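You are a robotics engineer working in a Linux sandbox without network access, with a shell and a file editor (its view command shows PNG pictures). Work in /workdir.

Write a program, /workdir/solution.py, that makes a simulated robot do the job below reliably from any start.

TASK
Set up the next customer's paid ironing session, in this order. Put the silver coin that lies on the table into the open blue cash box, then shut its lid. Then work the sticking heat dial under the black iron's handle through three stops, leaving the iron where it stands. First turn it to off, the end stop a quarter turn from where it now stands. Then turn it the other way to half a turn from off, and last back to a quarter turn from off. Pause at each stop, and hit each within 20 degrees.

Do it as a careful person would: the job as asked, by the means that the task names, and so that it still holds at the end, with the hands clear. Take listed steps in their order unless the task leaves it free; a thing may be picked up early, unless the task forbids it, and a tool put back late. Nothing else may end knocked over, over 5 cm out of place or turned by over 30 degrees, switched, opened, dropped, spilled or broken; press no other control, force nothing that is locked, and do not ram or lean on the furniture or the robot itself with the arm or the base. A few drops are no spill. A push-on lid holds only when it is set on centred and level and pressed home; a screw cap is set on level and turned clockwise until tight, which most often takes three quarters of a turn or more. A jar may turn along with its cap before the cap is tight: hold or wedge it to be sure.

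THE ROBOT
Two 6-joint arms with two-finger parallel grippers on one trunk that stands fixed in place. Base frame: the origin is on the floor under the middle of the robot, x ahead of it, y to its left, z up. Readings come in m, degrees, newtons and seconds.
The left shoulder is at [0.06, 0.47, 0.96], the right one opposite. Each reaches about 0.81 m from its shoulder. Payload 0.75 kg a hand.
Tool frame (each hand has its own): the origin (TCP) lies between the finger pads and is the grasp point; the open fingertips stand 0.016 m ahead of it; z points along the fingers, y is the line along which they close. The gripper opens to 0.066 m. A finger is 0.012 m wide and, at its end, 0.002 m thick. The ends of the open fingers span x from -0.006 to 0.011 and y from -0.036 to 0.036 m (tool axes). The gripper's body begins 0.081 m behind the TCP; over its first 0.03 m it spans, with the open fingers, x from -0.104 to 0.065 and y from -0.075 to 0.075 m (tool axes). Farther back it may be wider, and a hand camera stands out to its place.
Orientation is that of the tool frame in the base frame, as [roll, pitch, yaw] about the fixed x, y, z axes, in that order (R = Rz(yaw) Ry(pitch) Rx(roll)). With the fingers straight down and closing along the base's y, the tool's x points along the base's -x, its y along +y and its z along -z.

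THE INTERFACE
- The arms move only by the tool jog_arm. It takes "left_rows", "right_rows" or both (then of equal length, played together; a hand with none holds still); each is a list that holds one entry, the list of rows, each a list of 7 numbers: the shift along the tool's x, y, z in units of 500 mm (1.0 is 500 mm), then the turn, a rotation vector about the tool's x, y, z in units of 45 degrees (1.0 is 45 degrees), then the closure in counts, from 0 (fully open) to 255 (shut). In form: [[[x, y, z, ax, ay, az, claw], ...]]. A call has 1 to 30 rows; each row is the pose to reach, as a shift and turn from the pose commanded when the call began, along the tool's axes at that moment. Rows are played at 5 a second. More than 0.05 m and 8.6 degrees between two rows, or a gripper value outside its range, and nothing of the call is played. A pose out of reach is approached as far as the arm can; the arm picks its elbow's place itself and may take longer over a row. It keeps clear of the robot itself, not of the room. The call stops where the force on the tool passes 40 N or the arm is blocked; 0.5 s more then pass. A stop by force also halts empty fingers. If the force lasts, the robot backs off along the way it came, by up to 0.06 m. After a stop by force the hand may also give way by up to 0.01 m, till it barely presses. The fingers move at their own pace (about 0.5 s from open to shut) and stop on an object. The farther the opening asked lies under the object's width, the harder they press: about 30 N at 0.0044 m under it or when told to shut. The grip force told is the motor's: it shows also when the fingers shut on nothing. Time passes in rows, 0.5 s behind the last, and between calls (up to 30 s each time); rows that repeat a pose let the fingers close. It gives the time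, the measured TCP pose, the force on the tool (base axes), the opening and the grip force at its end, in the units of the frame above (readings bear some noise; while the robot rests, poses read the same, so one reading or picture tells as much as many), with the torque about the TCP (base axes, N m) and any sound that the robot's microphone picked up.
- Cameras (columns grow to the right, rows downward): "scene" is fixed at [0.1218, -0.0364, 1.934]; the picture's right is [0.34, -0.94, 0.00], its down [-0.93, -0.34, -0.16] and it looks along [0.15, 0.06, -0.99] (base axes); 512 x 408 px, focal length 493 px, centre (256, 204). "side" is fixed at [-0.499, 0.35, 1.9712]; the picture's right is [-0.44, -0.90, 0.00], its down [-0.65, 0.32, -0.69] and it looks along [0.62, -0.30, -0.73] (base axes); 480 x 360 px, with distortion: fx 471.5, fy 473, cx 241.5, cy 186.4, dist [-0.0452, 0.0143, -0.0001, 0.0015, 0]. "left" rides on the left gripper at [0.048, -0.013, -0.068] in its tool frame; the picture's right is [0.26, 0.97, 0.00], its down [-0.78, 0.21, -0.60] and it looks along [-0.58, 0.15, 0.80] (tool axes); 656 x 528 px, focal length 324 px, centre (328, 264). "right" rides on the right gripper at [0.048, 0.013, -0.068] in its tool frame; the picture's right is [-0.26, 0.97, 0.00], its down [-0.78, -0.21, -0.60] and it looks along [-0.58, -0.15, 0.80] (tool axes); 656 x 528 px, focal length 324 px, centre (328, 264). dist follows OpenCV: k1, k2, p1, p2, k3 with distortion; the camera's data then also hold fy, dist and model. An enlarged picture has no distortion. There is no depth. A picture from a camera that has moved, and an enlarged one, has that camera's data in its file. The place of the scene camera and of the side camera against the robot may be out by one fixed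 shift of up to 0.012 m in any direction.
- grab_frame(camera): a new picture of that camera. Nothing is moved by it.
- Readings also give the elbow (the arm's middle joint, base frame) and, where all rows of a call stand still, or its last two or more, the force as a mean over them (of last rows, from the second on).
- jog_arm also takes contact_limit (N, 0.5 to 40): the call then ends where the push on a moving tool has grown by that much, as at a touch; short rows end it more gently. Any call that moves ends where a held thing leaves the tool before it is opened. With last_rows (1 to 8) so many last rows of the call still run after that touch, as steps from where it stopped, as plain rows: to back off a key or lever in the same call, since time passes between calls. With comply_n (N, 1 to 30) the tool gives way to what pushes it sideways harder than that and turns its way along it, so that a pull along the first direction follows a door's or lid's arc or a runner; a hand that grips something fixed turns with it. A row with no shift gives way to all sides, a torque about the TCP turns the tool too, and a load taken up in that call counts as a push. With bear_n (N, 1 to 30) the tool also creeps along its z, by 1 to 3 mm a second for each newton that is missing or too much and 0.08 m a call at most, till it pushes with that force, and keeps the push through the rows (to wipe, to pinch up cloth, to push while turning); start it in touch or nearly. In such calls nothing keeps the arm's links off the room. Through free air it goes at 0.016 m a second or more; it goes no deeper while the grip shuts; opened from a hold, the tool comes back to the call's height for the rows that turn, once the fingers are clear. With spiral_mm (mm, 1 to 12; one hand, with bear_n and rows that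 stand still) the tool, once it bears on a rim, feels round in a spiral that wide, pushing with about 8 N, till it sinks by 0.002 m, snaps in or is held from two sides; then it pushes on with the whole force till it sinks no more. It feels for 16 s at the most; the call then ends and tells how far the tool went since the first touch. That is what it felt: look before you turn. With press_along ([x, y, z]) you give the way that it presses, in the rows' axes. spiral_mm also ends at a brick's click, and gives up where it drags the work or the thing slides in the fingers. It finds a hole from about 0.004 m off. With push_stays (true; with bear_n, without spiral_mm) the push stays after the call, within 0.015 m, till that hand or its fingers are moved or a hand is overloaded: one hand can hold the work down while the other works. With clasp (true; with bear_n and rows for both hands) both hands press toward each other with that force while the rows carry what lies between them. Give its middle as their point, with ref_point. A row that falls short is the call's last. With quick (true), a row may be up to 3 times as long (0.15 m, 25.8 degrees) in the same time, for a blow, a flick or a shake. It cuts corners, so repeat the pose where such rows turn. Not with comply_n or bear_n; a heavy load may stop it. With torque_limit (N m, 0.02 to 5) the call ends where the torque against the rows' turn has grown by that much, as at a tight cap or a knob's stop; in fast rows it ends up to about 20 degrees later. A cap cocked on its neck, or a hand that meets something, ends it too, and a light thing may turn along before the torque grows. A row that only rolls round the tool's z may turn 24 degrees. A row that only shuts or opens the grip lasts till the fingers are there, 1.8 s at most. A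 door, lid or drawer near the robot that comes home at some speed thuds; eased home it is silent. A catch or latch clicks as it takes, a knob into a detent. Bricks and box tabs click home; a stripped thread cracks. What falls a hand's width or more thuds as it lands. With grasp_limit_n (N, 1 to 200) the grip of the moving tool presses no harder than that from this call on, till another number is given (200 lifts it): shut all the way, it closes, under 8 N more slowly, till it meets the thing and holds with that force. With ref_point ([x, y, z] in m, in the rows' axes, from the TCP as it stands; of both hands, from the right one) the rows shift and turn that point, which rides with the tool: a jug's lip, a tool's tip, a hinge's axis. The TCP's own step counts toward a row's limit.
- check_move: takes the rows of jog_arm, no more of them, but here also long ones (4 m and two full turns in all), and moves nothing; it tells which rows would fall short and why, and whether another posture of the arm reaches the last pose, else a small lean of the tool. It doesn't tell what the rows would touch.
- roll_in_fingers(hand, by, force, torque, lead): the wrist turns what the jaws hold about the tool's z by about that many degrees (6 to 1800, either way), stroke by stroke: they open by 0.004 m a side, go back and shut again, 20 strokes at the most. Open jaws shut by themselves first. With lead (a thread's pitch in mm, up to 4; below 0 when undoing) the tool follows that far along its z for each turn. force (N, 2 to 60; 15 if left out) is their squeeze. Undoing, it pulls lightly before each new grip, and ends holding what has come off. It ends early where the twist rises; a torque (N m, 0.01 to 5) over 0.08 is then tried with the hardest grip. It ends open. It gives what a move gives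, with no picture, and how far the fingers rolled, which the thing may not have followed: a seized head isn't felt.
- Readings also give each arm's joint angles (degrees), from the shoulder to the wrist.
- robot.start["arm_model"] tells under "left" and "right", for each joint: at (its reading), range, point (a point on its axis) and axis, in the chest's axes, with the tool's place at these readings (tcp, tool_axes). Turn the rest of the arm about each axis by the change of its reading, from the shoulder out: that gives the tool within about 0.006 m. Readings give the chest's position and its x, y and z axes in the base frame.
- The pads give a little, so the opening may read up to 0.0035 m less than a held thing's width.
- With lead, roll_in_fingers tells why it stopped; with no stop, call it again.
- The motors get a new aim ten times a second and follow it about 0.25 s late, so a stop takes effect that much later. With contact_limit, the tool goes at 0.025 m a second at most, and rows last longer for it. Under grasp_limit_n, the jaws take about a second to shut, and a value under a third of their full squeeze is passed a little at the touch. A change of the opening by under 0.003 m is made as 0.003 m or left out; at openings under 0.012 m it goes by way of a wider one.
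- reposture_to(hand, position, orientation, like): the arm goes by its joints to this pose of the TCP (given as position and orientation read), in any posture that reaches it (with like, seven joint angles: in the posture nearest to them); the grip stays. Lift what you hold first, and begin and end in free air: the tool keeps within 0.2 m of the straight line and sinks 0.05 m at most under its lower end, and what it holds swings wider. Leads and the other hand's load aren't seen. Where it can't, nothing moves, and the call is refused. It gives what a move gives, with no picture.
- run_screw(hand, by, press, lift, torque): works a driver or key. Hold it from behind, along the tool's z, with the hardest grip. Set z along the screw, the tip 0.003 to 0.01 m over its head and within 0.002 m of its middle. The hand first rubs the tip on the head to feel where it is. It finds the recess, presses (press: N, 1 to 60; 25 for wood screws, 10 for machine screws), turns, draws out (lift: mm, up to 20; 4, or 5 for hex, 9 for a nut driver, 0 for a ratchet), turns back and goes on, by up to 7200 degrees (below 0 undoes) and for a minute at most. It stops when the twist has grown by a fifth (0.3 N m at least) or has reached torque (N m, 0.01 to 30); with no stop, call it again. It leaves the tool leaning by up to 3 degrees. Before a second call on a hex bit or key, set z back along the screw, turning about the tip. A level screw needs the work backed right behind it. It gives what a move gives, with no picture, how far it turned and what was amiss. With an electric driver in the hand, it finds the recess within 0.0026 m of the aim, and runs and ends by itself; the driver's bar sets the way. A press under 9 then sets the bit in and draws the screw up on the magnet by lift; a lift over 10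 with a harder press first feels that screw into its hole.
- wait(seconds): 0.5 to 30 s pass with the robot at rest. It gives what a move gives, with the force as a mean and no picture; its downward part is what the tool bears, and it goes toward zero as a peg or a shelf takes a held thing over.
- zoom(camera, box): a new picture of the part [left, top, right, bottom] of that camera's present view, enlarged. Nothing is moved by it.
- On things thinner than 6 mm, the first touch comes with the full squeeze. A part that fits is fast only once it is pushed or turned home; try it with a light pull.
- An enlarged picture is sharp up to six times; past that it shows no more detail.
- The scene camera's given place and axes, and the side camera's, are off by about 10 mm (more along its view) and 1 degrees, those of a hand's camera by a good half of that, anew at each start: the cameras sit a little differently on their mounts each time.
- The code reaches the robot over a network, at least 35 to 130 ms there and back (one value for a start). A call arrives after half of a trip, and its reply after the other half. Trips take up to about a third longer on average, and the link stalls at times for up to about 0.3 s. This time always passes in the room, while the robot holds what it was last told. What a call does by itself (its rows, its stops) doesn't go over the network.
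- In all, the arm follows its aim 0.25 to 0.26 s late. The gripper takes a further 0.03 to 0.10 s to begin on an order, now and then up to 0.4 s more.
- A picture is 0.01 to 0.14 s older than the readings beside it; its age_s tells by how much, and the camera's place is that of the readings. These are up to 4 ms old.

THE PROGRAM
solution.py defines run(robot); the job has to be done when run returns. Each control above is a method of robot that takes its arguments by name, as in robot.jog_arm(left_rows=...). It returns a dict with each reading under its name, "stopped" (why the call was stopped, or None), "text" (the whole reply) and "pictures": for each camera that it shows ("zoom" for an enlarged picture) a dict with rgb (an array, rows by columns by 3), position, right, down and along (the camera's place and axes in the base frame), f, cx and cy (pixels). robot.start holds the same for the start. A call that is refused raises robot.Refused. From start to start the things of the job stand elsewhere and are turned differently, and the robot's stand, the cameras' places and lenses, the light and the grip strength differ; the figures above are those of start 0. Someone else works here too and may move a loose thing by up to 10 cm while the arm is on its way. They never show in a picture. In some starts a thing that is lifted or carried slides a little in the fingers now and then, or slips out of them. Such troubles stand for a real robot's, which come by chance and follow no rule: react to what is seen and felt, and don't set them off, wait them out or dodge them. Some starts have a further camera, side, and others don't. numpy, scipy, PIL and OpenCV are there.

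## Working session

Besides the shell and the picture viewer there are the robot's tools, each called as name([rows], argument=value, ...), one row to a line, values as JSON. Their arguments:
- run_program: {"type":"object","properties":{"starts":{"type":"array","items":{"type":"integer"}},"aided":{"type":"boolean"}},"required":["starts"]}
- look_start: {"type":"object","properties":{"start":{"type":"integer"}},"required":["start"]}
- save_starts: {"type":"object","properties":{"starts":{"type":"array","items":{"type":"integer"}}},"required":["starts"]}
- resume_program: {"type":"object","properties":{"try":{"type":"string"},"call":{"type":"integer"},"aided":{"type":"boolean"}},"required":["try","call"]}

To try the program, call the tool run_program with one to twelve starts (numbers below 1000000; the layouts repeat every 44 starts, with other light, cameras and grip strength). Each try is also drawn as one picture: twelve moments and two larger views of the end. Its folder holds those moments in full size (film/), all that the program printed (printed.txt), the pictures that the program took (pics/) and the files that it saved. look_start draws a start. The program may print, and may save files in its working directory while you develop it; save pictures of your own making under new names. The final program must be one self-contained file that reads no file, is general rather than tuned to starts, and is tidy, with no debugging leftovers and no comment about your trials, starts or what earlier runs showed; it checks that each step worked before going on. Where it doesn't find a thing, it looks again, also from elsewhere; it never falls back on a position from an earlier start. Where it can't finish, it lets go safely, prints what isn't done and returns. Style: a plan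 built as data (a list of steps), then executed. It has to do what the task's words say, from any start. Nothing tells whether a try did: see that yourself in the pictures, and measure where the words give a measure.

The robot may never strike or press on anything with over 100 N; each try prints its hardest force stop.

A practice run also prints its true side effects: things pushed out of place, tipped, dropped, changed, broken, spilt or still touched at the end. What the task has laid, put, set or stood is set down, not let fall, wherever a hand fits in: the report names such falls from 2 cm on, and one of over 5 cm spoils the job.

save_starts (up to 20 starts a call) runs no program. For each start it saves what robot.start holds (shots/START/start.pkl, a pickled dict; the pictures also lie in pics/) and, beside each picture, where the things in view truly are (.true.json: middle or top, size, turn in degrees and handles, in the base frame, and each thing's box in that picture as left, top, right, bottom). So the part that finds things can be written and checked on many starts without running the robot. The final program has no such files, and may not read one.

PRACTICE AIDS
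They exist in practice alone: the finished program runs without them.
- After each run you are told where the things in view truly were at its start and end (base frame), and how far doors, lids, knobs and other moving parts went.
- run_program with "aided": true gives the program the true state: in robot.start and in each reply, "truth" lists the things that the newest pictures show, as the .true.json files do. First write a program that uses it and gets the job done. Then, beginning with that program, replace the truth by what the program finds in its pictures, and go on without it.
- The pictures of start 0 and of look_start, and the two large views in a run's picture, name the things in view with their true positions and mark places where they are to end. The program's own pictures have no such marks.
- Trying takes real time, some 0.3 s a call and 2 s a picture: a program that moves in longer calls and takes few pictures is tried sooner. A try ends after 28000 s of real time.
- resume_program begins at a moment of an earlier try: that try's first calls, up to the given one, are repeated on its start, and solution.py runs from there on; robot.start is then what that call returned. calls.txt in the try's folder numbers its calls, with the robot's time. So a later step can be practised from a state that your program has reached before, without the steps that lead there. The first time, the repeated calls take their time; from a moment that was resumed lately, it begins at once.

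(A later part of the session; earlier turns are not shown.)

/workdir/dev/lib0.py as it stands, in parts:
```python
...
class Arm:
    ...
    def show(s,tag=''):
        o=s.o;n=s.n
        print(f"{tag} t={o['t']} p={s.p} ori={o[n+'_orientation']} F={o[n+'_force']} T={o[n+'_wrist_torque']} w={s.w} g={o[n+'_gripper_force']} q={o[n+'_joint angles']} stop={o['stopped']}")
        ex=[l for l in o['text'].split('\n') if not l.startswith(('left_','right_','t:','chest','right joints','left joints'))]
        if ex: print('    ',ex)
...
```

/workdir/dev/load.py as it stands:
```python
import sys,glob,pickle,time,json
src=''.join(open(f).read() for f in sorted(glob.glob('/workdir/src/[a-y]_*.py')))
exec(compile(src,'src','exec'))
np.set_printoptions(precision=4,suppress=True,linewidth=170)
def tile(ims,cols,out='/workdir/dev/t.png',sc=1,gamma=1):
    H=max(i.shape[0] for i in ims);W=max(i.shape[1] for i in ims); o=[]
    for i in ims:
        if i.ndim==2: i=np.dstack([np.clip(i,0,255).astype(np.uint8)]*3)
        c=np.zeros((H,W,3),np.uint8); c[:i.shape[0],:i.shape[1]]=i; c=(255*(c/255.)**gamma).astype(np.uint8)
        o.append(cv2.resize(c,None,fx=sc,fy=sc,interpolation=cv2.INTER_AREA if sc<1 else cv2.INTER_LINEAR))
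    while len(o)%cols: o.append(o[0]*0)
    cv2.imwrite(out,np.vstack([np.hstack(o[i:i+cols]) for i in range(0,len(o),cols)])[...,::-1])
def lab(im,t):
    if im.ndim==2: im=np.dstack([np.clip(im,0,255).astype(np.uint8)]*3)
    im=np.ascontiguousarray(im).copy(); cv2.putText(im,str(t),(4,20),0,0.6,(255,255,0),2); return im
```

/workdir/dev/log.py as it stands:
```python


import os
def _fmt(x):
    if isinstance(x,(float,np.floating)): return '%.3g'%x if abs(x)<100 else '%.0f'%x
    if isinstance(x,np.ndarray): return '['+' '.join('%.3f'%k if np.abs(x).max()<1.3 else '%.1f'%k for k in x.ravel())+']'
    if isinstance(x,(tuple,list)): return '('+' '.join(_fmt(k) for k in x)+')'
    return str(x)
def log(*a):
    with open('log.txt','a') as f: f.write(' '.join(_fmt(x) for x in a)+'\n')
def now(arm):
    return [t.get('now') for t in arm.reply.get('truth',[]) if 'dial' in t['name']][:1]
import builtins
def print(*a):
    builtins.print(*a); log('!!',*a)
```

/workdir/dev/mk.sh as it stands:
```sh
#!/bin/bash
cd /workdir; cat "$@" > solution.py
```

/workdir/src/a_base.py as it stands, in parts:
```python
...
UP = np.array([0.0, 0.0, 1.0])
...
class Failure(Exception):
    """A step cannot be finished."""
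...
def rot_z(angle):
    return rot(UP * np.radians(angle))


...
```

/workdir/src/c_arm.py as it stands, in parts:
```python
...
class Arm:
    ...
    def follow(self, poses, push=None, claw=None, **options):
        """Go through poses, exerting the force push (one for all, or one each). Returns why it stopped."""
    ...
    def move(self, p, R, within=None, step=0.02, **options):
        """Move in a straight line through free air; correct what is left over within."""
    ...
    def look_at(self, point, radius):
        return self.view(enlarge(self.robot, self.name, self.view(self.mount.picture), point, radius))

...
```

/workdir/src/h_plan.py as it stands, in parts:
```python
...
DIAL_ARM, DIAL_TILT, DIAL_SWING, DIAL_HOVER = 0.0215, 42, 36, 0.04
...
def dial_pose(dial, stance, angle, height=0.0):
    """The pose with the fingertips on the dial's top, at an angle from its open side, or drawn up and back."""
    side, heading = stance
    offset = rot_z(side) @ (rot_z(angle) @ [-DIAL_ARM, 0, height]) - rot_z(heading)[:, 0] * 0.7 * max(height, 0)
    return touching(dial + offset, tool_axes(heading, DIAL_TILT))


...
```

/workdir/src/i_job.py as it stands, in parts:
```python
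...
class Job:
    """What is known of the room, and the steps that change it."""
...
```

View /workdir/runs/025_start4/film.png

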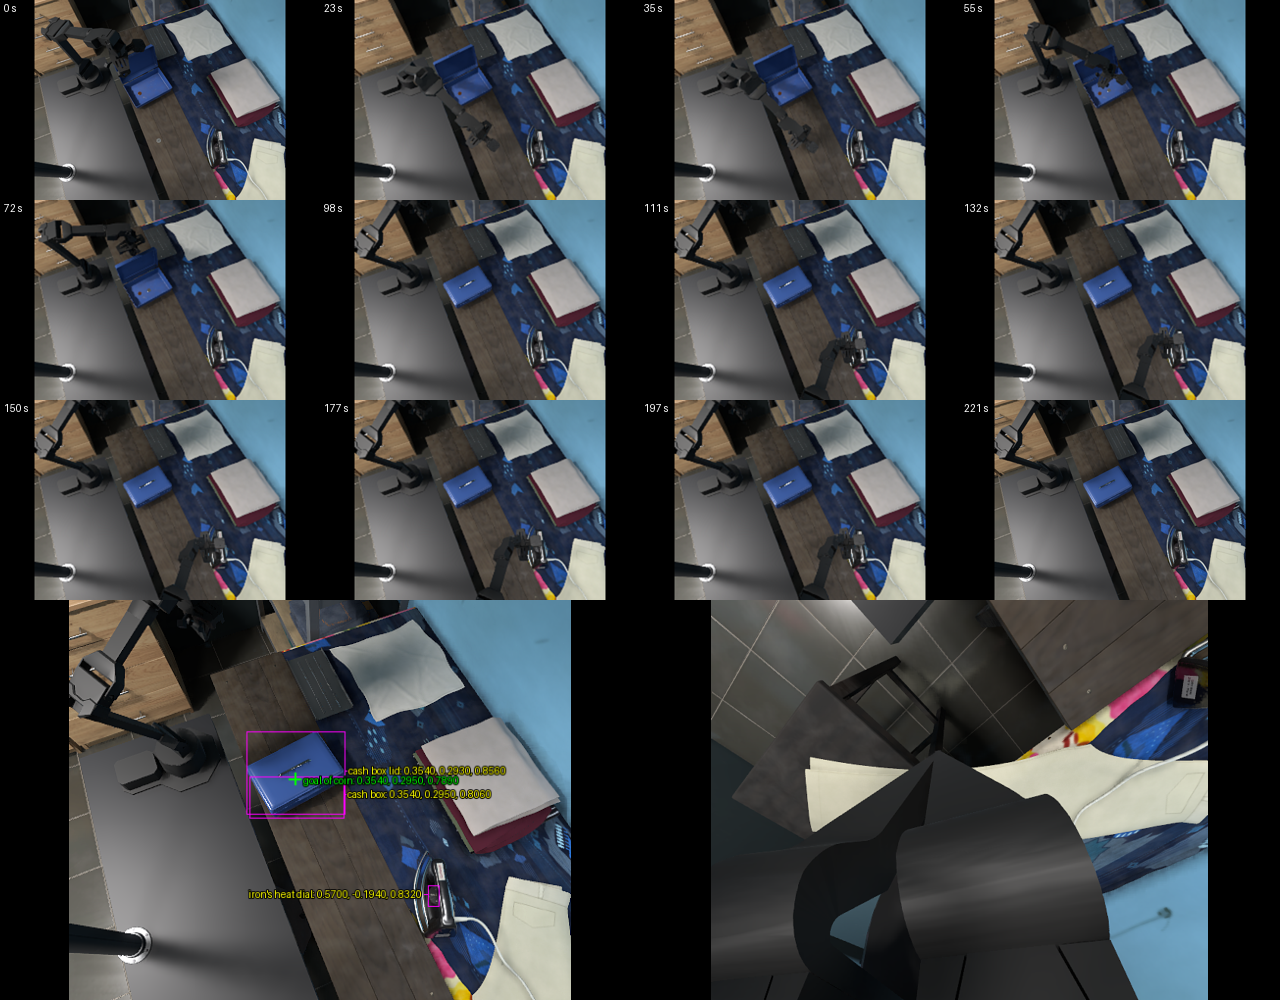

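run_program(starts=[2,3,6,8,10,12,13,14,17,18,20,22], aided=true)

```text
start 2: the program ran to its end; ended at 133 s after 59 calls; force stops 0; side effects: none; picture: runs/026_start2/film.png
truly, at the start (base frame, m): coin middle [0.365, -0.137, 0.781], turned -47.0 degrees; cash box middle [0.423, 0.054, 0.807], turned -15.0 degrees; cash box lid middle [0.456, 0.18, 0.914], turned to 105.0 degrees (shut 0.0, open 105.0); iron's heat dial middle [0.654, -0.333, 0.832], turned to 90.0 degrees (shut 0.0, open 270.0); coin middle [0.369, 0.074, 0.785], turned -6.0 degrees
truly, at the end (base frame, m): coin middle [0.425, 0.049, 0.785], turned -68.0 degrees; cash box middle [0.423, 0.054, 0.806], turned -15.0 degrees; cash box lid middle [0.422, 0.052, 0.856], turned to -0.0 degrees (shut 0.0, open 105.0); iron's heat dial middle [0.654, -0.333, 0.832], turned to 90.0 degrees (shut 0.0, open 270.0)
truly, parts that move: cash box lid turns from 0 (shut) to 105 (open) degrees: 105 at the start, -0 to 105 on the way, -0 at the end; iron's heat dial turns from 0 (shut) to 270 (open) degrees: 90 at the start, 90 to 90 on the way, 90 at the end
Trying to shut the lid: the cash box is not where it was.
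Trying to shut the lid: no hand fits in behind the lid.
Trying to shut the lid: no hand fits in behind the lid.
Not done: shut the lid; turn the dial to off; turn the dial to half a turn from off; turn the dial back to a quarter turn from off; take the hands clear.

start 3: the program ran to its end; ended at 146 s after 85 calls; force stops 3, the hardest at 40 N; side effects: none; picture: runs/026_start3/film.png
truly, at the start (base frame, m): coin middle [0.477, 0.046, 0.781], turned 158.0 degrees; cash box middle [0.343, 0.347, 0.806], turned -105.0 degrees; cash box lid middle [0.469, 0.314, 0.914], turned to 105.0 degrees (shut 0.0, open 105.0); iron's heat dial middle [0.564, -0.297, 0.832], turned to 90.0 degrees (shut 0.0, open 270.0); coin middle [0.363, 0.401, 0.785], turned -96.0 degrees; iron rest middle [0.56, 0.6, 0.793], turned -90.0 degrees
truly, at the end (base frame, m): coin middle [0.33, 0.343, 0.785], turned 44.0 degrees; cash box middle [0.343, 0.347, 0.806], turned -105.0 degrees; cash box lid middle [0.341, 0.348, 0.856], turned to -0.0 degrees (shut 0.0, open 105.0); iron's heat dial middle [0.567, -0.294, 0.832], turned to 130.6 degrees (shut 0.0, open 270.0); coin middle [0.363, 0.401, 0.785], turned -96.0 degrees
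truly, parts that move: cash box lid turns from 0 (shut) to 105 (open) degrees: 105 at the start, -0 to 105 on the way, -0 at the end; iron's heat dial turns from 0 (shut) to 270 (open) degrees: 90 at the start, 90 to 138.8 on the way, 130.6 at the end
Trying to turn the dial to off: the right arm was stopped: stopped in row 9 (right hand): the force on the tool passed its limit at 40 N (the readings are from after the stop); the commanded pose is now the measured one.
Trying to turn the dial to off: the right arm was stopped: stopped in row 8 (right hand): the force on the tool passed its limit at 40 N (the readings are from after the stop); the commanded pose is now the measured one.
Trying to turn the dial to off: the right arm was stopped: stopped in row 7 (right hand): the force on the tool passed its limit at 40 N (the readings are from after the stop); the commanded pose is now the measured one.
Not done: turn the dial to off; turn the dial to half a turn from off; turn the dial back to a quarter turn from off; take the hands clear.

start 6: the program ran to its end; ended at 267 s after 171 calls; force stops 0; side effects: none; picture: runs/026_start6/film.png
truly, at the start (base frame, m): coin middle [0.455, -0.124, 0.781], turned -100.0 degrees; cash box middle [0.44, 0.16, 0.806], turned 29.0 degrees; cash box lid middle [0.377, 0.273, 0.914], turned to 105.0 degrees (shut 0.0, open 105.0); iron's heat dial middle [0.644, -0.172, 0.832], turned to 90.0 degrees (shut 0.0, open 270.0); coin middle [0.387, 0.136, 0.785], turned 38.0 degrees
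truly, at the end (base frame, m): coin middle [0.444, 0.151, 0.785], turned -50.0 degrees; cash box middle [0.44, 0.16, 0.806], turned 29.0 degrees; cash box lid middle [0.441, 0.158, 0.856], turned to -0.0 degrees (shut 0.0, open 105.0); iron's heat dial middle [0.644, -0.172, 0.832], turned to 82.7 degrees (shut 0.0, open 270.0)
truly, parts that move: cash box lid turns from 0 (shut) to 105 (open) degrees: 105 at the start, -0 to 105 on the way, -0 at the end; iron's heat dial turns from 0 (shut) to 270 (open) degrees: 90 at the start, -0 to 178.2 on the way, 82.7 at the end
Done.

start 8: the program crashed; ended at 102 s after 44 calls; force stops 0; side effects: coin is still touched; picture: runs/026_start8/film.png
truly, at the start (base frame, m): coin middle [0.298, 0.07, 0.781], turned 21.0 degrees; cash box middle [0.369, 0.307, 0.806], turned 144.0 degrees; cash box lid middle [0.293, 0.201, 0.914], turned to 105.0 degrees (shut 0.0, open 105.0); iron's heat dial middle [0.6, -0.267, 0.832], turned to 90.0 degrees (shut 0.0, open 270.0); coin middle [0.413, 0.269, 0.785], turned 154.0 degrees; iron rest middle [0.56, 0.6, 0.793], turned -90.0 degrees
truly, at the end (base frame, m): coin middle [0.217, 0.116, 0.929], turned 131.0 degrees; cash box middle [0.369, 0.307, 0.806], turned 144.0 degrees; cash box lid middle [0.293, 0.201, 0.914], turned to 105.0 degrees (shut 0.0, open 105.0); iron's heat dial middle [0.6, -0.267, 0.832], turned to 90.0 degrees (shut 0.0, open 270.0); coin middle [0.413, 0.269, 0.785], turned 154.0 degrees
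truly, parts that move: cash box lid turns from 0 (shut) to 105 (open) degrees: 105 at the start, 105 to 105 on the way, 105 at the end; iron's heat dial turns from 0 (shut) to 270 (open) degrees: 90 at the start, 90 to 90 on the way, 90 at the end
Trying to put the coin into the cash box: the coin is not where it was.
Trying to put the coin into the cash box: the left arm was stopped: out of reach.
solution.py:120: RuntimeWarning: invalid value encountered in divide
  return self.position + rays * (z - self.position[2]) / rays[..., 2:]
solution.py:120: RuntimeWarning: divide by zero encountered in divide
  return self.position + rays * (z - self.position[2]) / rays[..., 2:]
Traceback (most recent call last):
  File "solution.py", line 1312, in run
    if not attempt(job, step):
           ~~~~~~~^^^^^^^^^^^
  File "solution.py", line 1301, in attempt
    step.action(job, *step.arguments)
    ~~~~~~~~~~~^^^^^^^^^^^^^^^^^^^^^^
  File "solution.py", line 1173, in put_coin_in_box
    arm, relay = self.pick_up_coin()
                 ~~~~~~~~~~~~~~~~~^^
  File "solution.py", line 1166, in pick_up_coin
    self.coin = self.sight_coin(arm, guess, 0.13)
                ~~~~~~~~~~~~~~~^^^^^^^^^^^^^^^^^^
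  File "solution.py", line 1076, in sight_coin
    face = fit_coin(view, middle)
  File "solution.py", line 666, in fit_coin
    x = least_squares(lambda x: np.r_[misfit(x) * clear, x[3:]], x, loss="cauchy", f_scale=reach / 0.0002).x
        ~~~~~~~~~~~~~^^^^^^^^^^^^^^^^^^^^^^^^^^^^^^^^^^^^^^^^^^^^^^^^^^^^^^^^^^^^^^^^^^^^^^^^^^^^^^^^^^^^^
ValueError: Residuals are not finite in the initial point.

start 10: the program ran to its end; ended at 263 s after 131 calls; force stops 0; side effects: none; picture: runs/026_start10/film.png
truly, at the start (base frame, m): coin middle [0.447, -0.04, 0.781], turned 39.0 degrees; cash box middle [0.333, 0.156, 0.806], turned -56.0 degrees; cash box lid middle [0.441, 0.228, 0.914], turned to 105.0 degrees (shut 0.0, open 105.0); iron's heat dial middle [0.589, -0.285, 0.832], turned to 90.0 degrees (shut 0.0, open 270.0); coin middle [0.305, 0.207, 0.785], turned -47.0 degrees
truly, at the end (base frame, m): coin middle [0.294, 0.202, 0.787], turned -13.0 degrees; cash box middle [0.333, 0.156, 0.806], turned -56.0 degrees; cash box lid middle [0.331, 0.155, 0.856], turned to -0.0 degrees (shut 0.0, open 105.0); iron's heat dial middle [0.589, -0.285, 0.832], turned to 90.0 degrees (shut 0.0, open 270.0)
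truly, parts that move: cash box lid turns from 0 (shut) to 105 (open) degrees: 105 at the start, -0 to 105 on the way, -0 at the end; iron's heat dial turns from 0 (shut) to 270 (open) degrees: 90 at the start, 90 to 90 on the way, 90 at the end
Trying to put the coin into the cash box: the fingers missed the coin.
Trying to shut the lid: the cash box is not where it was.
Trying to shut the lid: the cash box is not where it was.
Trying to shut the lid: the cash box is not where it was.
Not done: shut the lid; turn the dial to off; turn the dial to half a turn from off; turn the dial back to a quarter turn from off; take the hands clear.

start 12: the program ran to its end; ended at 226 s after 132 calls; force stops 0; side effects: none; picture: runs/026_start12/film.png
truly, at the start (base frame, m): coin middle [0.306, 0.104, 0.781], turned -13.0 degrees; cash box middle [0.366, 0.312, 0.806], turned -128.0 degrees; cash box lid middle [0.468, 0.232, 0.914], turned to 105.0 degrees (shut 0.0, open 105.0); iron's heat dial middle [0.583, -0.176, 0.832], turned to 90.0 degrees (shut 0.0, open 270.0); coin middle [0.406, 0.354, 0.785], turned -119.0 degrees
truly, at the end (base frame, m): coin middle [0.366, 0.314, 0.785], turned -169.0 degrees; cash box middle [0.366, 0.312, 0.806], turned -128.0 degrees; cash box lid middle [0.364, 0.313, 0.856], turned to -0.0 degrees (shut 0.0, open 105.0); iron's heat dial middle [0.583, -0.176, 0.832], turned to 84.5 degrees (shut 0.0, open 270.0)
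truly, parts that move: cash box lid turns from 0 (shut) to 105 (open) degrees: 105 at the start, -0 to 105 on the way, -0 at the end; iron's heat dial turns from 0 (shut) to 270 (open) degrees: 90 at the start, -0 to 176.2 on the way, 84.5 at the end
Done.

start 13: the program ran to its end; ended at 282 s after 175 calls; force stops 2, the hardest at 40 N; side effects: none; picture: runs/026_start13/film.png
truly, at the start (base frame, m): coin middle [0.339, -0.156, 0.781], turned -6.0 degrees; cash box middle [0.412, 0.131, 0.806], turned -93.0 degrees; cash box lid middle [0.542, 0.123, 0.914], turned to 105.0 degrees (shut 0.0, open 105.0); iron's heat dial middle [0.606, -0.36, 0.832], turned to 90.0 degrees (shut 0.0, open 270.0); coin middle [0.421, 0.188, 0.785], turned -84.0 degrees
truly, at the end (base frame, m): coin middle [0.412, 0.134, 0.785], turned -96.0 degrees; cash box middle [0.412, 0.131, 0.806], turned -93.0 degrees; cash box lid middle [0.41, 0.131, 0.856], turned to -0.0 degrees (shut 0.0, open 105.0); iron's heat dial middle [0.609, -0.358, 0.832], turned to 84.2 degrees (shut 0.0, open 270.0)
truly, parts that move: cash box lid turns from 0 (shut) to 105 (open) degrees: 105 at the start, -0 to 105 on the way, -0 at the end; iron's heat dial turns from 0 (shut) to 270 (open) degrees: 90 at the start, -0 to 183.8 on the way, 84.2 at the end
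Trying to put the coin into the cash box: the left arm was stopped: stopped in row 4 (left hand): the held thing left the tool; the commanded pose is now the measured one.
Trying to turn the dial back to a quarter turn from off: the right arm was stopped: stopped in row 6 (right hand): the force on the tool passed its limit at 40 N (the readings are from after the stop); the commanded pose is now the measured one.
Trying to turn the dial back to a quarter turn from off: the right arm was stopped: stopped in row 5 (right hand): the force on the tool passed its limit at 40 N (the readings are from after the stop); the commanded pose is now the measured one.
Done.

start 14: the program ran to its end; ended at 245 s after 156 calls; force stops 0; side effects: none; picture: runs/026_start14/film.png
truly, at the start (base frame, m): coin middle [0.436, -0.214, 0.781], turned -151.0 degrees; cash box middle [0.366, 0.097, 0.806], turned -105.0 degrees; cash box lid middle [0.491, 0.063, 0.914], turned to 105.0 degrees (shut 0.0, open 105.0); iron's heat dial middle [0.651, -0.254, 0.832], turned to 90.0 degrees (shut 0.0, open 270.0); coin middle [0.386, 0.151, 0.785], turned -96.0 degrees
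truly, at the end (base frame, m): coin middle [0.35, 0.048, 0.785], turned -135.0 degrees; cash box middle [0.366, 0.097, 0.806], turned -105.0 degrees; cash box lid middle [0.364, 0.097, 0.856], turned to -0.0 degrees (shut 0.0, open 105.0); iron's heat dial middle [0.651, -0.254, 0.832], turned to 92.8 degrees (shut 0.0, open 270.0)
truly, parts that move: cash box lid turns from 0 (shut) to 105 (open) degrees: 105 at the start, -0 to 105 on the way, -0 at the end; iron's heat dial turns from 0 (shut) to 270 (open) degrees: 90 at the start, 0.7 to 174.1 on the way, 92.8 at the end
Done.

start 17: the program ran to its end; ended at 39 s after 16 calls; force stops 0; side effects: none; picture: runs/026_start17/film.png
truly, at the start (base frame, m): coin middle [0.456, -0.025, 0.781], turned -25.0 degrees; cash box middle [0.358, 0.284, 0.806], turned -178.0 degrees; cash box lid middle [0.362, 0.154, 0.914], turned to 105.0 degrees (shut 0.0, open 105.0); iron's heat dial middle [0.54, -0.222, 0.832], turned to 90.0 degrees (shut 0.0, open 270.0); coin middle [0.415, 0.281, 0.785], turned -169.0 degrees; iron rest middle [0.56, 0.55, 0.793], turned -90.0 degrees
truly, at the end (base frame, m): coin middle [0.456, -0.025, 0.781], turned -25.0 degrees; cash box middle [0.358, 0.284, 0.806], turned -178.0 degrees; cash box lid middle [0.362, 0.154, 0.914], turned to 105.0 degrees (shut 0.0, open 105.0); iron's heat dial middle [0.54, -0.222, 0.832], turned to 90.0 degrees (shut 0.0, open 270.0)
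truly, parts that move: cash box lid turns from 0 (shut) to 105 (open) degrees: 105 at the start, 105 to 105 on the way, 105 at the end; iron's heat dial turns from 0 (shut) to 270 (open) degrees: 90 at the start, 90 to 90 on the way, 90 at the end
Trying to put the coin into the cash box: the cash box is not where it was.
Trying to put the coin into the cash box: the cash box is not where it was.
Trying to put the coin into the cash box: the cash box is not where it was.
Trying to put the coin into the cash box: the cash box is not where it was.
Trying to put the coin into the cash box: the cash box is not where it was.
Trying to put the coin into the cash box: the cash box is not where it was.
Not done: put the coin into the cash box; shut the lid; turn the dial to off; turn the dial to half a turn from off; turn the dial back to a quarter turn from off; take the hands clear.

start 18: the program ran to its end; ended at 337 s after 189 calls; force stops 0; side effects: none; picture: runs/026_start18/film.png
truly, at the start (base frame, m): coin middle [0.369, -0.057, 0.781], turned 168.0 degrees; cash box middle [0.393, 0.158, 0.806], turned -100.0 degrees; cash box lid middle [0.521, 0.135, 0.914], turned to 105.0 degrees (shut 0.0, open 105.0); iron's heat dial middle [0.54, -0.172, 0.832], turned to 90.0 degrees (shut 0.0, open 270.0); coin middle [0.408, 0.213, 0.785], turned -91.0 degrees; iron middle [0.54, -0.157, 0.834], turned 90.0 degrees
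truly, at the end (base frame, m): coin middle [0.392, 0.159, 0.785], turned 29.0 degrees; cash box middle [0.393, 0.158, 0.806], turned -100.0 degrees; cash box lid middle [0.391, 0.158, 0.856], turned to -0.0 degrees (shut 0.0, open 105.0); iron's heat dial middle [0.54, -0.172, 0.832], turned to 86.7 degrees (shut 0.0, open 270.0)
truly, parts that move: cash box lid turns from 0 (shut) to 105 (open) degrees: 105 at the start, -0 to 105 on the way, -0 at the end; iron's heat dial turns from 0 (shut) to 270 (open) degrees: 90 at the start, -0 to 178.3 on the way, 86.7 at the end
Trying to put the coin into the cash box: the coin slipped from the fingers.
Trying to put the coin into the cash box: the left arm was stopped: stopped in row 3 (left hand): the held thing left the tool; the commanded pose is now the measured one.
Done.

start 20: the program ran to its end; ended at 214 s after 126 calls; force stops 0; side effects: none; picture: runs/026_start20/film.png
truly, at the start (base frame, m): coin middle [0.339, 0.023, 0.781], turned 87.0 degrees; cash box middle [0.373, 0.28, 0.806], turned 121.0 degrees; cash box lid middle [0.261, 0.214, 0.914], turned to 105.0 degrees (shut 0.0, open 105.0); iron's heat dial middle [0.633, -0.291, 0.832], turned to 90.0 degrees (shut 0.0, open 270.0); coin middle [0.398, 0.228, 0.785], turned 130.0 degrees
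truly, at the end (base frame, m): coin middle [0.372, 0.284, 0.785], turned 63.0 degrees; cash box middle [0.373, 0.28, 0.806], turned 121.0 degrees; cash box lid middle [0.375, 0.281, 0.856], turned to -0.0 degrees (shut 0.0, open 105.0); iron's heat dial middle [0.633, -0.291, 0.832], turned to 94.6 degrees (shut 0.0, open 270.0)
truly, parts that move: cash box lid turns from 0 (shut) to 105 (open) degrees: 105 at the start, -0 to 105 on the way, -0 at the end; iron's heat dial turns from 0 (shut) to 270 (open) degrees: 90 at the start, -0 to 183.4 on the way, 94.6 at the end
Done.

start 22: the program ran to its end; ended at 219 s after 139 calls; force stops 1, the hardest at 40 N; side effects: none; picture: runs/026_start22/film.png
truly, at the start (base frame, m): coin middle [0.3, 0.04, 0.781], turned -142.0 degrees; cash box middle [0.329, 0.219, 0.806], turned -121.0 degrees; cash box lid middle [0.441, 0.153, 0.914], turned to 105.0 degrees (shut 0.0, open 105.0); iron's heat dial middle [0.603, -0.217, 0.832], turned to 90.0 degrees (shut 0.0, open 270.0); coin middle [0.363, 0.266, 0.785], turned -111.0 degrees
truly, at the end (base frame, m): coin middle [0.323, 0.223, 0.785], turned 141.0 degrees; cash box middle [0.329, 0.219, 0.806], turned -121.0 degrees; cash box lid middle [0.327, 0.22, 0.856], turned to -0.0 degrees (shut 0.0, open 105.0); iron's heat dial middle [0.604, -0.217, 0.832], turned to 86.8 degrees (shut 0.0, open 270.0)
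truly, parts that move: cash box lid turns from 0 (shut) to 105 (open) degrees: 105 at the start, -0 to 105 on the way, -0 at the end; iron's heat dial turns from 0 (shut) to 270 (open) degrees: 90 at the start, -0 to 183.3 on the way, 86.8 at the end
Trying to turn the dial to off: the right arm was stopped: stopped in row 5 (right hand): the force on the tool passed its limit at 40 N (the readings are from after the stop); the commanded pose is now the measured one.
Done.
```

```bash
cd /workdir && for s in 2 17 8 10; do echo "== $s"; cut -c1-170 runs/026_start$s/log.txt | head -60; done
```

```text
== 2
box [0.415 0.050 0.780] -14.1 105 90.1
iron [0.645 -0.326 0.836] 220 1.35
candidate 0.693 [0.358 -0.140 0.782]
carrier ((62 left False) (117 left True) (66 right False) (75 right True))
inspect ([0.421 0.059 0.775] -14.5 105 [0.020 -0.021 1.000]) (51 51 51)
  box [0.427 0.053 0.780] -14.5 [-0.1 1.6 0.0]
  no ring ((0.688 [0.362 -0.123 0.795]))
pinch left 41 10 25
  no ring ((0.726 [0.366 -0.129 0.782]))
  ring 0.70 [0.369 -0.131 0.774] [-0.2 1.4 0.0]
  ring 0.65 [0.370 -0.131 0.774] [-0.3 1.4 0.0]
  ring 0.54 [0.370 -0.131 0.774] [-0.4 1.5 0.0]
  miss [-0.591 -0.926 -0.632]
  width 0.0226
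lay left 22 [0.427 0.053 0.784] -30 0
  rests [0.000 0.000 -0.900] 0.023
  ring 0.49 [0.427 0.051 0.783] [-0.2 2.4 0.0]
inspect ([0.429 0.050 0.778] -14.5 105 [-0.010 0.007 1.000]) (54 54 54)
  box [0.427 0.052 0.780] -14.5 [-0.1 1.7 0.0]
lid left 26 (0 0.15)
   97 None 0
   83 None 0
   69 None 0
   55 None 1
inspect None (19 19 19)
inspect None (19 19 19)
box [0.414 0.050 0.780] 166 0 30.4
!! Trying to shut the lid: the cash box is not where it was.
inspect None (14 14 14)
inspect ([0.427 0.057 0.782] 164 0 [0.030 0.020 0.999]) (22 22 22)
  box [0.434 0.061 0.780] 164 [-2.1 2.0 0.0]
!! Trying to shut the lid: no hand fits in behind the lid.
inspect None (18 18 18)
inspect ([0.452 0.042 0.769] -14.4 0 [-0.016 0.031 0.999]) (22 22 22)
  box [0.448 0.049 0.780] -14.4 [-2.7 0.1 0.0]
!! Trying to shut the lid: no hand fits in behind the lid.
!! Not done: shut the lid; turn the dial to off; turn the dial to half a turn from off; turn the dial back to a quarter turn from off; take the hands clear.
== 17
box [0.361 0.276 0.780] -178 105 78.3
iron [0.554 -0.229 0.836] 96 1.23
candidate 0.711 [0.462 -0.034 0.782]
carrier ((999 left False) (999 left True) (999 right False) (112 right True))
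box [0.361 0.276 0.780] -178 105 78.3
!! Trying to put the coin into the cash box: the cash box is not where it was.
candidate 0.711 [0.462 -0.034 0.782]
carrier ((999 left False) (999 left True) (999 right False) (112 right True))
box [0.361 0.276 0.780] -178 105 78.7
!! Trying to put the coin into the cash box: the cash box is not where it was.
candidate 0.712 [0.462 -0.034 0.782]
carrier ((999 left False) (999 left True) (999 right False) (112 right True))
box [0.361 0.276 0.780] -178 105 79.1
!! Trying to put the coin into the cash box: the cash box is not where it was.
candidate 0.711 [0.462 -0.034 0.782]
carrier ((999 left False) (999 left True) (999 right False) (112 right True))
box [0.361 0.276 0.780] -178 105 78.7
!! Trying to put the coin into the cash box: the cash box is not where it was.
candidate 0.711 [0.462 -0.034 0.782]
carrier ((999 left False) (999 left True) (999 right False) (112 right True))
box [0.361 0.276 0.780] -178 105 78.6
!! Trying to put the coin into the cash box: the cash box is not where it was.
candidate 0.712 [0.462 -0.034 0.782]
carrier ((999 left False) (999 left True) (999 right False) (112 right True))
box [0.361 0.276 0.780] -178 105 78.4
!! Trying to put the coin into the cash box: the cash box is not where it was.
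!! Not done: put the coin into the cash box; shut the lid; turn the dial to off; turn the dial to half a turn from off; turn the dial back to a quarter turn from off; tak
== 8
box [0.357 0.305 0.780] 144 105 75.5
iron [0.575 -0.254 0.836] 188 1.22
candidate 0.491 [0.282 0.073 0.782]
carrier ((48 left False) (101 left True) (999 right False) (106 right True))
inspect ([0.368 0.304 0.782] 142 105 [-0.004 0.009 1.000]) (52 52 52)
  box [0.367 0.307 0.780] 142 [-0.331 -0.443 0.000]
  no ring ((0.373 [0.299 0.068 0.782]))
pinch left 25 -30 -10
  no ring ((0.564 [0.296 0.071 0.794]))
  no ring ()
!! Trying to put the coin into the cash box: the coin is not where it was.
carrier ((45 left False) (100 left True) (999 right False) (107 right True))
inspect ([0.367 0.307 0.782] 142 105 [0.014 0.017 1.000]) (48 48 48)
  box [0.371 0.312 0.780] 142 [-1.5 -0.1 0.0]
  no ring ((0.461 [0.265 0.120 0.798]))
pinch left 50 -20 -25
  ring 0.07 [0.263 0.124 0.782] [-3.2 1.8 0.0]
  ring 0.52 [0.258 0.125 0.783] [-1.8 -1.2 0.0]
  ring 0.48 [0.258 0.124 0.782] [-2.2 0.4 0.0]
  ring 0.59 [0.258 0.124 0.782] [-1.6 0.4 0.0]
  miss [2.6 0.1 -0.1]
  ring 0.58 [0.258 0.124 0.782] [-1.8 0.5 0.0]
  miss [-1.7 -1.2 -0.1]
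  width 0.0226
lay left 19 [0.371 0.312 0.784] 50 0
!! Trying to put the coin into the cash box: the left arm was stopped: out of reach.
carrier ((69 left False) (125 left True) (999 right False) (124 right True))
inspect ([0.376 0.311 0.779] 141 105 [-0.006 -0.026 1.000]) (37 37 37)
  box [0.374 0.303 0.780] 141 [-0.298 0.766 0.000]
== 10
box [0.338 0.176 0.780] -55.4 105 81.7
iron [0.595 -0.272 0.836] 112 1.49
candidate 0.484 [0.453 -0.023 0.782]
carrier ((62 left False) (115 left True) (184 right False) (86 right True))
inspect ([0.356 0.179 0.775] -55.7 105 [-0.062 -0.080 0.995]) (71 71 71)
  box [0.337 0.154 0.780] -55.8 [5.8 0.7 0.0]
  no ring ((0.777 [0.447 -0.045 0.782]))
pinch left 68 50 30
  ring 0.39 [0.447 -0.048 0.786] [4.6 -0.9 0.0]
  ring 0.53 [0.447 -0.048 0.785] [5.1 -0.9 0.0]
  ring 0.54 [0.447 -0.048 0.785] [5.1 -1.0 0.0]
  ring 0.55 [0.447 -0.048 0.785] [5.1 -1.2 0.0]
  miss [2.4 0.0 -0.5]
  ring 0.55 [0.447 -0.048 0.785] [4.8 -1.0 0.0]
  miss [1.106 0.506 -0.122]
  width 0
!! Trying to put the coin into the cash box: the fingers missed the coin.
carrier ((91 left False) (143 left True) (120 right False) (83 right True))
inspect ([0.340 0.158 0.777] -52.8 105 [-0.040 -0.023 0.999]) (66 66 66)
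  box [0.330 0.152 0.780] -52.8 [-1.5 -2.2 0.0]
  no ring ((0.721 [0.454 -0.047 0.782]))
pinch right 9 0 5
  no ring ((0.512 [0.456 -0.046 0.782]))
  ring 0.51 [0.458 -0.044 0.781] [-1.4 -0.5 0.0]
  ring 0.52 [0.458 -0.044 0.780] [-1.211 -0.243 0.000]
  ring 0.56 [0.458 -0.044 0.780] [-1.189 -0.511 0.000]
  miss [-0.711 1.145 0.036]
  width 0.0231
lay right 14 [0.290 -0.080 0.780] 0 0
  rests [0.000 0.000 0.700] 0.0231
  ring 0.51 [0.292 -0.080 0.781] [-0.412 0.232 0.000]
carrier ((38 left False) (89 left True) (115 right False) (75 right True))
inspect None (10 10 10)
inspect ([0.302 0.205 0.775] -57.4 105 [-0.028 -0.015 1.000]) (21 21 21)
  box [0.295 0.201 0.780] -57.4 [6.5 -1.4 0.0]
  no ring ((0.69 [0.283 -0.080 0.783]))
pinch left 11 0 10
  no ring ((0.786 [0.285 -0.080 0.783]))
  ring 0.75 [0.290 -0.083 0.778] [4.6 -0.1 0.0]
  ring 0.75 [0.290 -0.082 0.777] [3.9 -0.2 0.0]
  ring 0.72 [0.290 -0.082 0.777] [4.4 0.4 0.0]
  miss [-0.694 -0.124 -0.150]
  width 0.0231
lay left 23 [0.295 0.201 0.784] -70 0
  rests [0.000 0.000 1.300] 0.0231
  ring 0.72 [0.281 0.200 0.787] [12.4 -5.7 0.0]
inspect None (20 19 19)
inspect ([0.300 0.143 0.771] -56.9 105 [0.132 0.047 0.990]) (45 44 44)
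  box [0.335 0.155 0.780] -56.8 [5.1 -2.3 0.0]
lid left 20 (0 0.15)
   97 None 0
   83 None 0
   69 None 0
   55 None 1
inspect None (5 4 4)
inspect None (2 2 2)
inspect None (19 19 19)
box [0.336 0.180 0.780] 125 0 35
!! Trying to shut the lid: the cash box is not where it was.
inspect None (7 7 7)
```

```bash
cd /workdir && for s in 3 13 22; do echo "== $s"; grep -A40 '^lid' runs/026_start$s/log.txt | cut -c1-110 | tail -n +6; done; echo; echo == 13; grep -B12 -A12 'left the tool' runs/026_start13/log.txt | cut -c1-120; echo == 18;  grep -B60 '^lid' runs/026_start18/log.txt | cut -c1-120
```

```text
== 3
  box [0.347 0.346 0.780] -102 [-2.3 2.3 0.0]
  dial [0.566 -0.308 0.831] index 92.2 True angle 90.0 q 1.9 (90)
dial right 5 (2.21 -2.79) 17.7
  dial [0.568 -0.313 0.833] index 91.2 True angle 90.6 q 2.1 (90)
!! Trying to turn the dial to off: the right arm was stopped: stopped in row 9 (right hand): the force on the 
  dial [0.568 -0.306 0.831] index 92.7 True angle 109.7 q 2.0 (110)
dial right 5 (2.71 -2.29) 17.9
  dial [0.571 -0.312 0.833] index 91.2 True angle 110.2 q 2.4 (110)
!! Trying to turn the dial to off: the right arm was stopped: stopped in row 8 (right hand): the force on the 
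  dial [0.569 -0.305 0.831] index 92.7 True angle 122.1 q 2.3 (122)
dial right 5 (2.71 -2.29) 18
  dial [0.572 -0.311 0.833] index 91.2 True angle 122.6 q 2.7 (122)
!! Trying to turn the dial to off: the right arm was stopped: stopped in row 7 (right hand): the force on the 
!! Not done: turn the dial to off; turn the dial to half a turn from off; turn the dial back to a quarter turn
== 13
  box [0.420 0.136 0.780] -94.2 [-0.7 1.8 0.0]
  dial [0.606 -0.370 0.832] index 79.9 True angle 89.5 q 2.1 (90)
dial right 0 (-10.1 -10.1) 10.3
  dial [0.609 -0.376 0.833] index 79.9 False angle 88.8 q 2.1 (90)
  dial [0.609 -0.376 0.833] index 79.9 False angle 41.9 q 2.4 (43)
  dial [0.609 -0.376 0.833] index 79.9 False angle -0.9 q 2.2 (0)
  dial [0.609 -0.376 0.833] index 79.9 False angle -0.9 q 2.2 (0)
  dial [0.609 -0.376 0.833] index 79.9 False angle 56.2 q 2.5 (57.6)
  dial [0.610 -0.376 0.833] index 79.9 False angle 115.6 q 2.6 (117)
  dial [0.609 -0.376 0.833] index 79.9 False angle 143.9 q 2.3 (145)
  dial [0.610 -0.376 0.833] index 79.9 False angle 173.9 q 2.2 (175)
  dial [0.610 -0.376 0.833] index 79.9 False angle 173.9 q 2.2 (175)
!! Trying to turn the dial back to a quarter turn from off: the right arm was stopped: stopped in row 6 (right
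  dial [0.610 -0.369 0.832] index 79.9 True angle 179.7 q 2.6 (180)
dial right 0 (-10.1 -10.1) 10.4
  dial [0.611 -0.374 0.833] index 79.9 False angle 178.9 q 2.2 (180)
  dial [0.612 -0.375 0.833] index 79.9 False angle 119.6 q 2.6 (121)
!! Trying to turn the dial back to a quarter turn from off: the right arm was stopped: stopped in row 5 (right
  dial [0.611 -0.368 0.832] index 79.9 True angle 121.3 q 2.4 (122)
dial right 0 (-10.1 -10.1) 10.4
  dial [0.612 -0.374 0.833] index 79.9 False angle 120.4 q 2.7 (122)
  dial [0.613 -0.375 0.833] index 79.9 False angle 82.7 q 2.1 (84.2)
!! Done.
== 22
  box [0.331 0.224 0.780] -119 [1.7 0.8 0.0]
  dial [0.602 -0.218 0.836] index 96.0 True angle 90.0 q 2.2 (90)
dial right 0 (6.04 6.04) 25
  dial [0.601 -0.219 0.836] index 96.0 True angle 90.1 q 2.3 (90)
  dial [0.601 -0.220 0.837] index 95.5 True angle 45.1 q 2.7 (44.5)
!! Trying to turn the dial to off: the right arm was stopped: stopped in row 5 (right hand): the force on the 
  dial [0.603 -0.218 0.838] index 96.0 True angle 54.3 q 2.7 (54.4)
dial right 0 (6.04 6.04) 24.9
  dial [0.602 -0.219 0.836] index 95.5 True angle 54.8 q 2.7 (54.4)
  dial [0.601 -0.219 0.836] index 95.5 True angle 1.4 q 2.2 (0.7)
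  dial [0.602 -0.219 0.837] index 95.0 True angle 2.0 q 2.2 (0.7)
  dial [0.602 -0.219 0.837] index 95.5 True angle 60.6 q 2.6 (60.1)
  dial [0.602 -0.219 0.836] index 96.0 True angle 119.3 q 2.7 (119)
  dial [0.601 -0.219 0.836] index 96.0 True angle 179.2 q 2.3 (179)
  dial [0.602 -0.219 0.837] index 95.5 True angle 179.6 q 2.3 (179)
  dial [0.602 -0.219 0.836] index 96.0 True angle 135.3 q 2.7 (135)
  dial [0.602 -0.219 0.836] index 95.5 True angle 87.1 q 2.2 (86.8)
!! Done.

== 13
candidate 0.57 [0.344 -0.146 0.782]
carrier ((65 left False) (110 left True) (126 right False) (75 right True))
inspect ([0.411 0.141 0.780] -94 105 [-0.004 -0.022 1.000]) (72 71 71)
  box [0.410 0.135 0.780] -94 [1.086 0.650 0.000]
  no ring ((0.651 [0.334 -0.143 0.795]))
pinch left 36 0 35
  no ring ((0.55 [0.337 -0.152 0.782]))
  ring 0.49 [0.340 -0.155 0.778] [0.776 1.027 0.000]
  ring 0.44 [0.340 -0.155 0.778] [0.825 1.298 0.000]
  ring 0.45 [0.340 -0.155 0.778] [0.913 1.180 0.000]
  miss [-1.0 -2.3 -0.7]
  width 0.0229
!! Trying to put the coin into the cash box: the left arm was stopped: stopped in row 4 (left hand): the held thing left
carrier ((66 left False) (111 left True) (112 right False) (75 right True))
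inspect ([0.412 0.134 0.781] -94 105 [-0.009 0.003 1.000]) (53 53 53)
  box [0.410 0.134 0.780] -94 [1.153 0.682 0.000]
  no ring ((0.709 [0.335 -0.139 0.782]))
pinch left 32 0 30
  no ring ((0.601 [0.335 -0.139 0.782]))
  ring 0.57 [0.337 -0.141 0.778] [0.900 1.147 0.000]
  ring 0.55 [0.338 -0.141 0.779] [0.720 1.221 0.000]
  ring 0.45 [0.338 -0.141 0.778] [0.7 1.3 0.0]
  miss [0.282 -0.730 -0.467]
  width 0.0227
lay left 30 [0.410 0.134 0.784] -110 0
== 18
box [0.390 0.157 0.780] -99.1 105 75.1
iron [0.545 -0.171 0.836] 96 1.36
candidate 0.656 [0.368 -0.058 0.782]
carrier ((56 left False) (99 left True) (143 right False) (79 right True))
inspect ([0.389 0.168 0.779] -98.2 105 [0.014 -0.007 1.000]) (72 72 72)
  box [0.393 0.165 0.780] -98.2 [-0.220 0.904 0.000]
  no ring ((0.732 [0.372 -0.052 0.782]))
pinch left 20 10 10
  no ring ((0.73 [0.368 -0.050 0.792]))
  ring 0.63 [0.372 -0.053 0.783] [-1.2 1.4 0.0]
  ring 0.61 [0.371 -0.053 0.782] [-0.731 1.159 0.000]
  ring 0.67 [0.371 -0.054 0.783] [-1.1 1.6 0.0]
  miss [-1.9 -0.1 0.1]
  width 0.023
lay left 32 [0.393 0.165 0.784] -120 0
  rests [0.0 0.0 3.5] 0
!! Trying to put the coin into the cash box: the coin slipped from the fingers.
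carrier ((52 left False) (95 left True) (158 right False) (79 right True))
inspect ([0.399 0.167 0.782] -97.9 105 [-0.021 -0.018 1.000]) (49 49 49)
  box [0.392 0.161 0.780] -98 [0.5 1.3 0.0]
  no ring ()
  no ring ()
candidate 0.227 [0.409 0.136 0.782]
carrier ((92 left False) (134 left True) (999 right False) (999 right True))
inspect ([0.393 0.161 0.782] -97.9 105 [-0.003 -0.001 1.000]) (49 49 49)
  box [0.392 0.161 0.780] -97.9 [0.649 1.219 0.000]
  no ring ((0.528 [0.395 0.155 0.798]))
pinch left 37 -10 10
  no ring ((0.458 [0.399 0.152 0.782]))
  ring 0.24 [0.399 0.154 0.785] [-0.9 2.1 0.0]
  ring 0.25 [0.398 0.154 0.784] [-1.1 1.7 0.0]
  ring 0.25 [0.399 0.154 0.785] [-0.9 1.6 0.0]
  miss [0.038 -1.091 -0.069]
  width 0.023
!! Trying to put the coin into the cash box: the left arm was stopped: stopped in row 3 (left hand): the held thing left
carrier ((69 left False) (112 left True) (999 right False) (999 right True))
inspect ([0.397 0.166 0.782] -97.9 105 [-0.017 -0.016 1.000]) (50 50 50)
  box [0.392 0.161 0.780] -97.9 [0.4 1.5 0.0]
  no ring ((0.523 [0.389 0.160 0.798]))
pinch left 35 -110 0
  no ring ((0.453 [0.392 0.160 0.793]))
  ring 0.44 [0.392 0.159 0.786] [0.3 1.5 0.0]
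  ring 0.53 [0.392 0.159 0.786] [-0.0 1.9 0.0]
  ring 0.51 [0.392 0.159 0.786] [-0.1 2.0 0.0]
  miss [0.231 0.595 0.192]
  width 0.023
lay left 32 [0.392 0.161 0.784] -120 0
  rests [0.0 0.0 1.5] 0.023
  ring 0.48 [0.394 0.164 0.785] [-0.9 1.9 0.0]
inspect ([0.399 0.164 0.780] -98 105 [-0.035 -0.009 0.999]) (57 57 57)
  box [0.388 0.161 0.780] -98 [0.836 0.708 0.000]
lid left 117 (0 0.15)
```

```bash
cd /workdir && tail -42 runs/026_start3/calls.txt | cut -c1-220 | head -24; ls runs/026_start3/pics | grep png | tail -8; cat > dev/show.py <<'E'
from load import *
import os
# show.py cols scale run:name ...
cols,sc=int(sys.argv[1]),float(sys.argv[2]); ims=[]
for a in sys.argv[3:]:
    r,n=a.split(':')
    for k in n.split(','):
        for f in sorted(glob.glob(f'/workdir/runs/{r}/pics/{int(k):03d}_*.png')):
            im=cv2.imread(f)[...,::-1]; im=cv2.resize(im,(656,int(656*im.shape[0]/im.shape[1])))
            ims.append(lab(im,r+' '+os.path.basename(f)[:-4]))
tile(ims,cols,sc=sc,gamma=0.7)
E
```

```text
44 88.7 s jog_arm
45 90.5 s jog_arm
46 92.2 s jog_arm
47 92.3 s grab_frame
48 96.4 s jog_arm
49 100.4 s jog_arm
50 100.4 s zoom
51 102.6 s jog_arm
52 102.7 s zoom
53 104.3 s jog_arm
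54 105.5 s jog_arm
55 106.5 s jog_arm
56 107.4 s jog_arm
57 108.8 s jog_arm
58 111.0 s jog_arm
59 112.3 s jog_arm
60 113.7 s jog_arm
61 115.0 s jog_arm
62 115.1 s zoom
63 117.1 s jog_arm
64 117.1 s zoom
65 118.7 s jog_arm
66 119.8 s jog_arm
67 120.8 s jog_arm
048_left.png
060_left.png
064_zoom.png
066_zoom.png
078_zoom.png
080_zoom.png
092_zoom.png
094_zoom.png
```

```bash
cd /workdir && python dev/show.py 3 0.65 026_start3:64,66,78,80,92,94
```

```text
(no output)
```

View /workdir/dev/t.png

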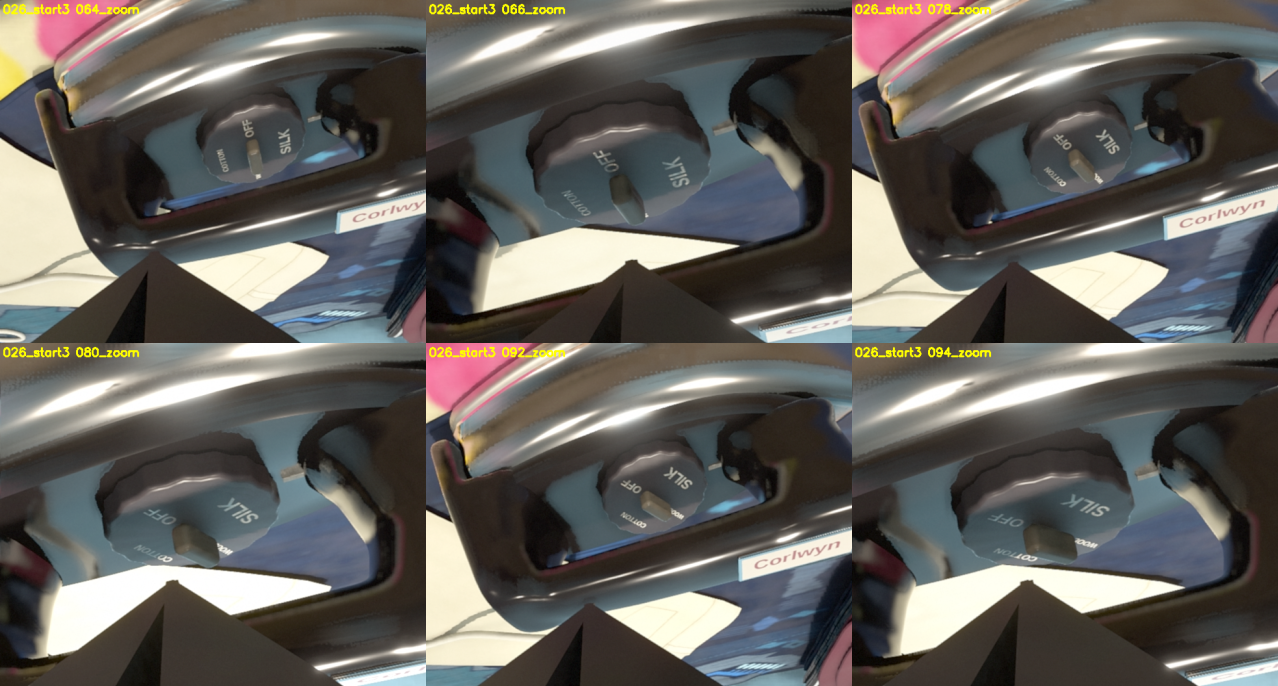

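```bash
cd /workdir && cat > dev/e14.py <<'E'


def stroke(self, arm, turn):
    swing = np.clip(turn / 0.87 / 2, -DIAL_SWING, DIAL_SWING); H=rot_z(self.stance[0]); D=self.iron.p
    def at(angle, height): return dial_pose(self.iron.p, self.stance, angle, height)
    def rep(tag,st=None):
        e=H.T@(arm.tip-D); log('   ',tag,'r %.1f th %.0f z %.1f'%(np.hypot(*e[:2])*1e3,np.degrees(np.arctan2(-e[1],-e[0])),e[2]*1e3),'F',(H.T@arm.force).round(0),now(arm),'aim',(H.T@(arm.aim[0]-arm.p))*1e3,'STOP' if st else '')
        return st
    log('stroke',swing,np.degrees(arm.lean))
    arm.move(*at(-swing, 0.015)); rep('15')
    arm.move(*at(-swing, 0.006), within=0.0015, step=0.008); rep('6'); arm.look_at(D,0.045)
    rep('down',arm.follow([at(-swing, height) for height in (0.003, 0, -0.001, -0.001)], push=np.outer([0, 0, 0.5, 1], -UP * 5))); arm.look_at(D,0.045)
    A=np.linspace(-swing, swing, 9)[1:]
    for k in range(0,8,2):
        if rep('arc',arm.follow([at(a,-0.001) for a in A[k:k+2]], push=-UP * 5)): break
        arm.look_at(D,0.045)
    arm.look_at(D,0.045)
    raise Failure('x')
Job.stroke=stroke
PLAN=[PLAN[0],PLAN[1],PLAN[4]._replace(tries=1),PLAN[-1]]
E
dev/mk.sh src/[a-i]_*.py dev/log.py dev/e14.py
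```

```text
(no output)
```

run_program(starts=[3], aided=true)

```text
start 3: the program ran to its end; ended at 32 s after 26 calls; force stops 1, the hardest at 40 N; side effects: none; picture: runs/027_start3/film.png
truly, at the start (base frame, m): coin middle [0.477, 0.046, 0.781], turned 158.0 degrees; cash box middle [0.343, 0.347, 0.806], turned -105.0 degrees; cash box lid middle [0.469, 0.314, 0.914], turned to 105.0 degrees (shut 0.0, open 105.0); iron's heat dial middle [0.564, -0.297, 0.832], turned to 90.0 degrees (shut 0.0, open 270.0); coin middle [0.363, 0.401, 0.785], turned -96.0 degrees; iron rest middle [0.56, 0.6, 0.793], turned -90.0 degrees
truly, at the end (base frame, m): coin middle [0.477, 0.046, 0.781], turned 158.0 degrees; cash box middle [0.343, 0.347, 0.806], turned -105.0 degrees; cash box lid middle [0.469, 0.314, 0.914], turned to 105.0 degrees (shut 0.0, open 105.0); iron's heat dial middle [0.568, -0.295, 0.832], turned to 75.0 degrees (shut 0.0, open 270.0); coin middle [0.363, 0.401, 0.785], turned -96.0 degrees
truly, parts that move: cash box lid turns from 0 (shut) to 105 (open) degrees: 105 at the start, 105 to 105 on the way, 105 at the end; iron's heat dial turns from 0 (shut) to 270 (open) degrees: 90 at the start, 73.6 to 96.9 on the way, 75 at the end
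Trying to turn the dial to off: x.
Not done: turn the dial to off; take the hands clear.
```

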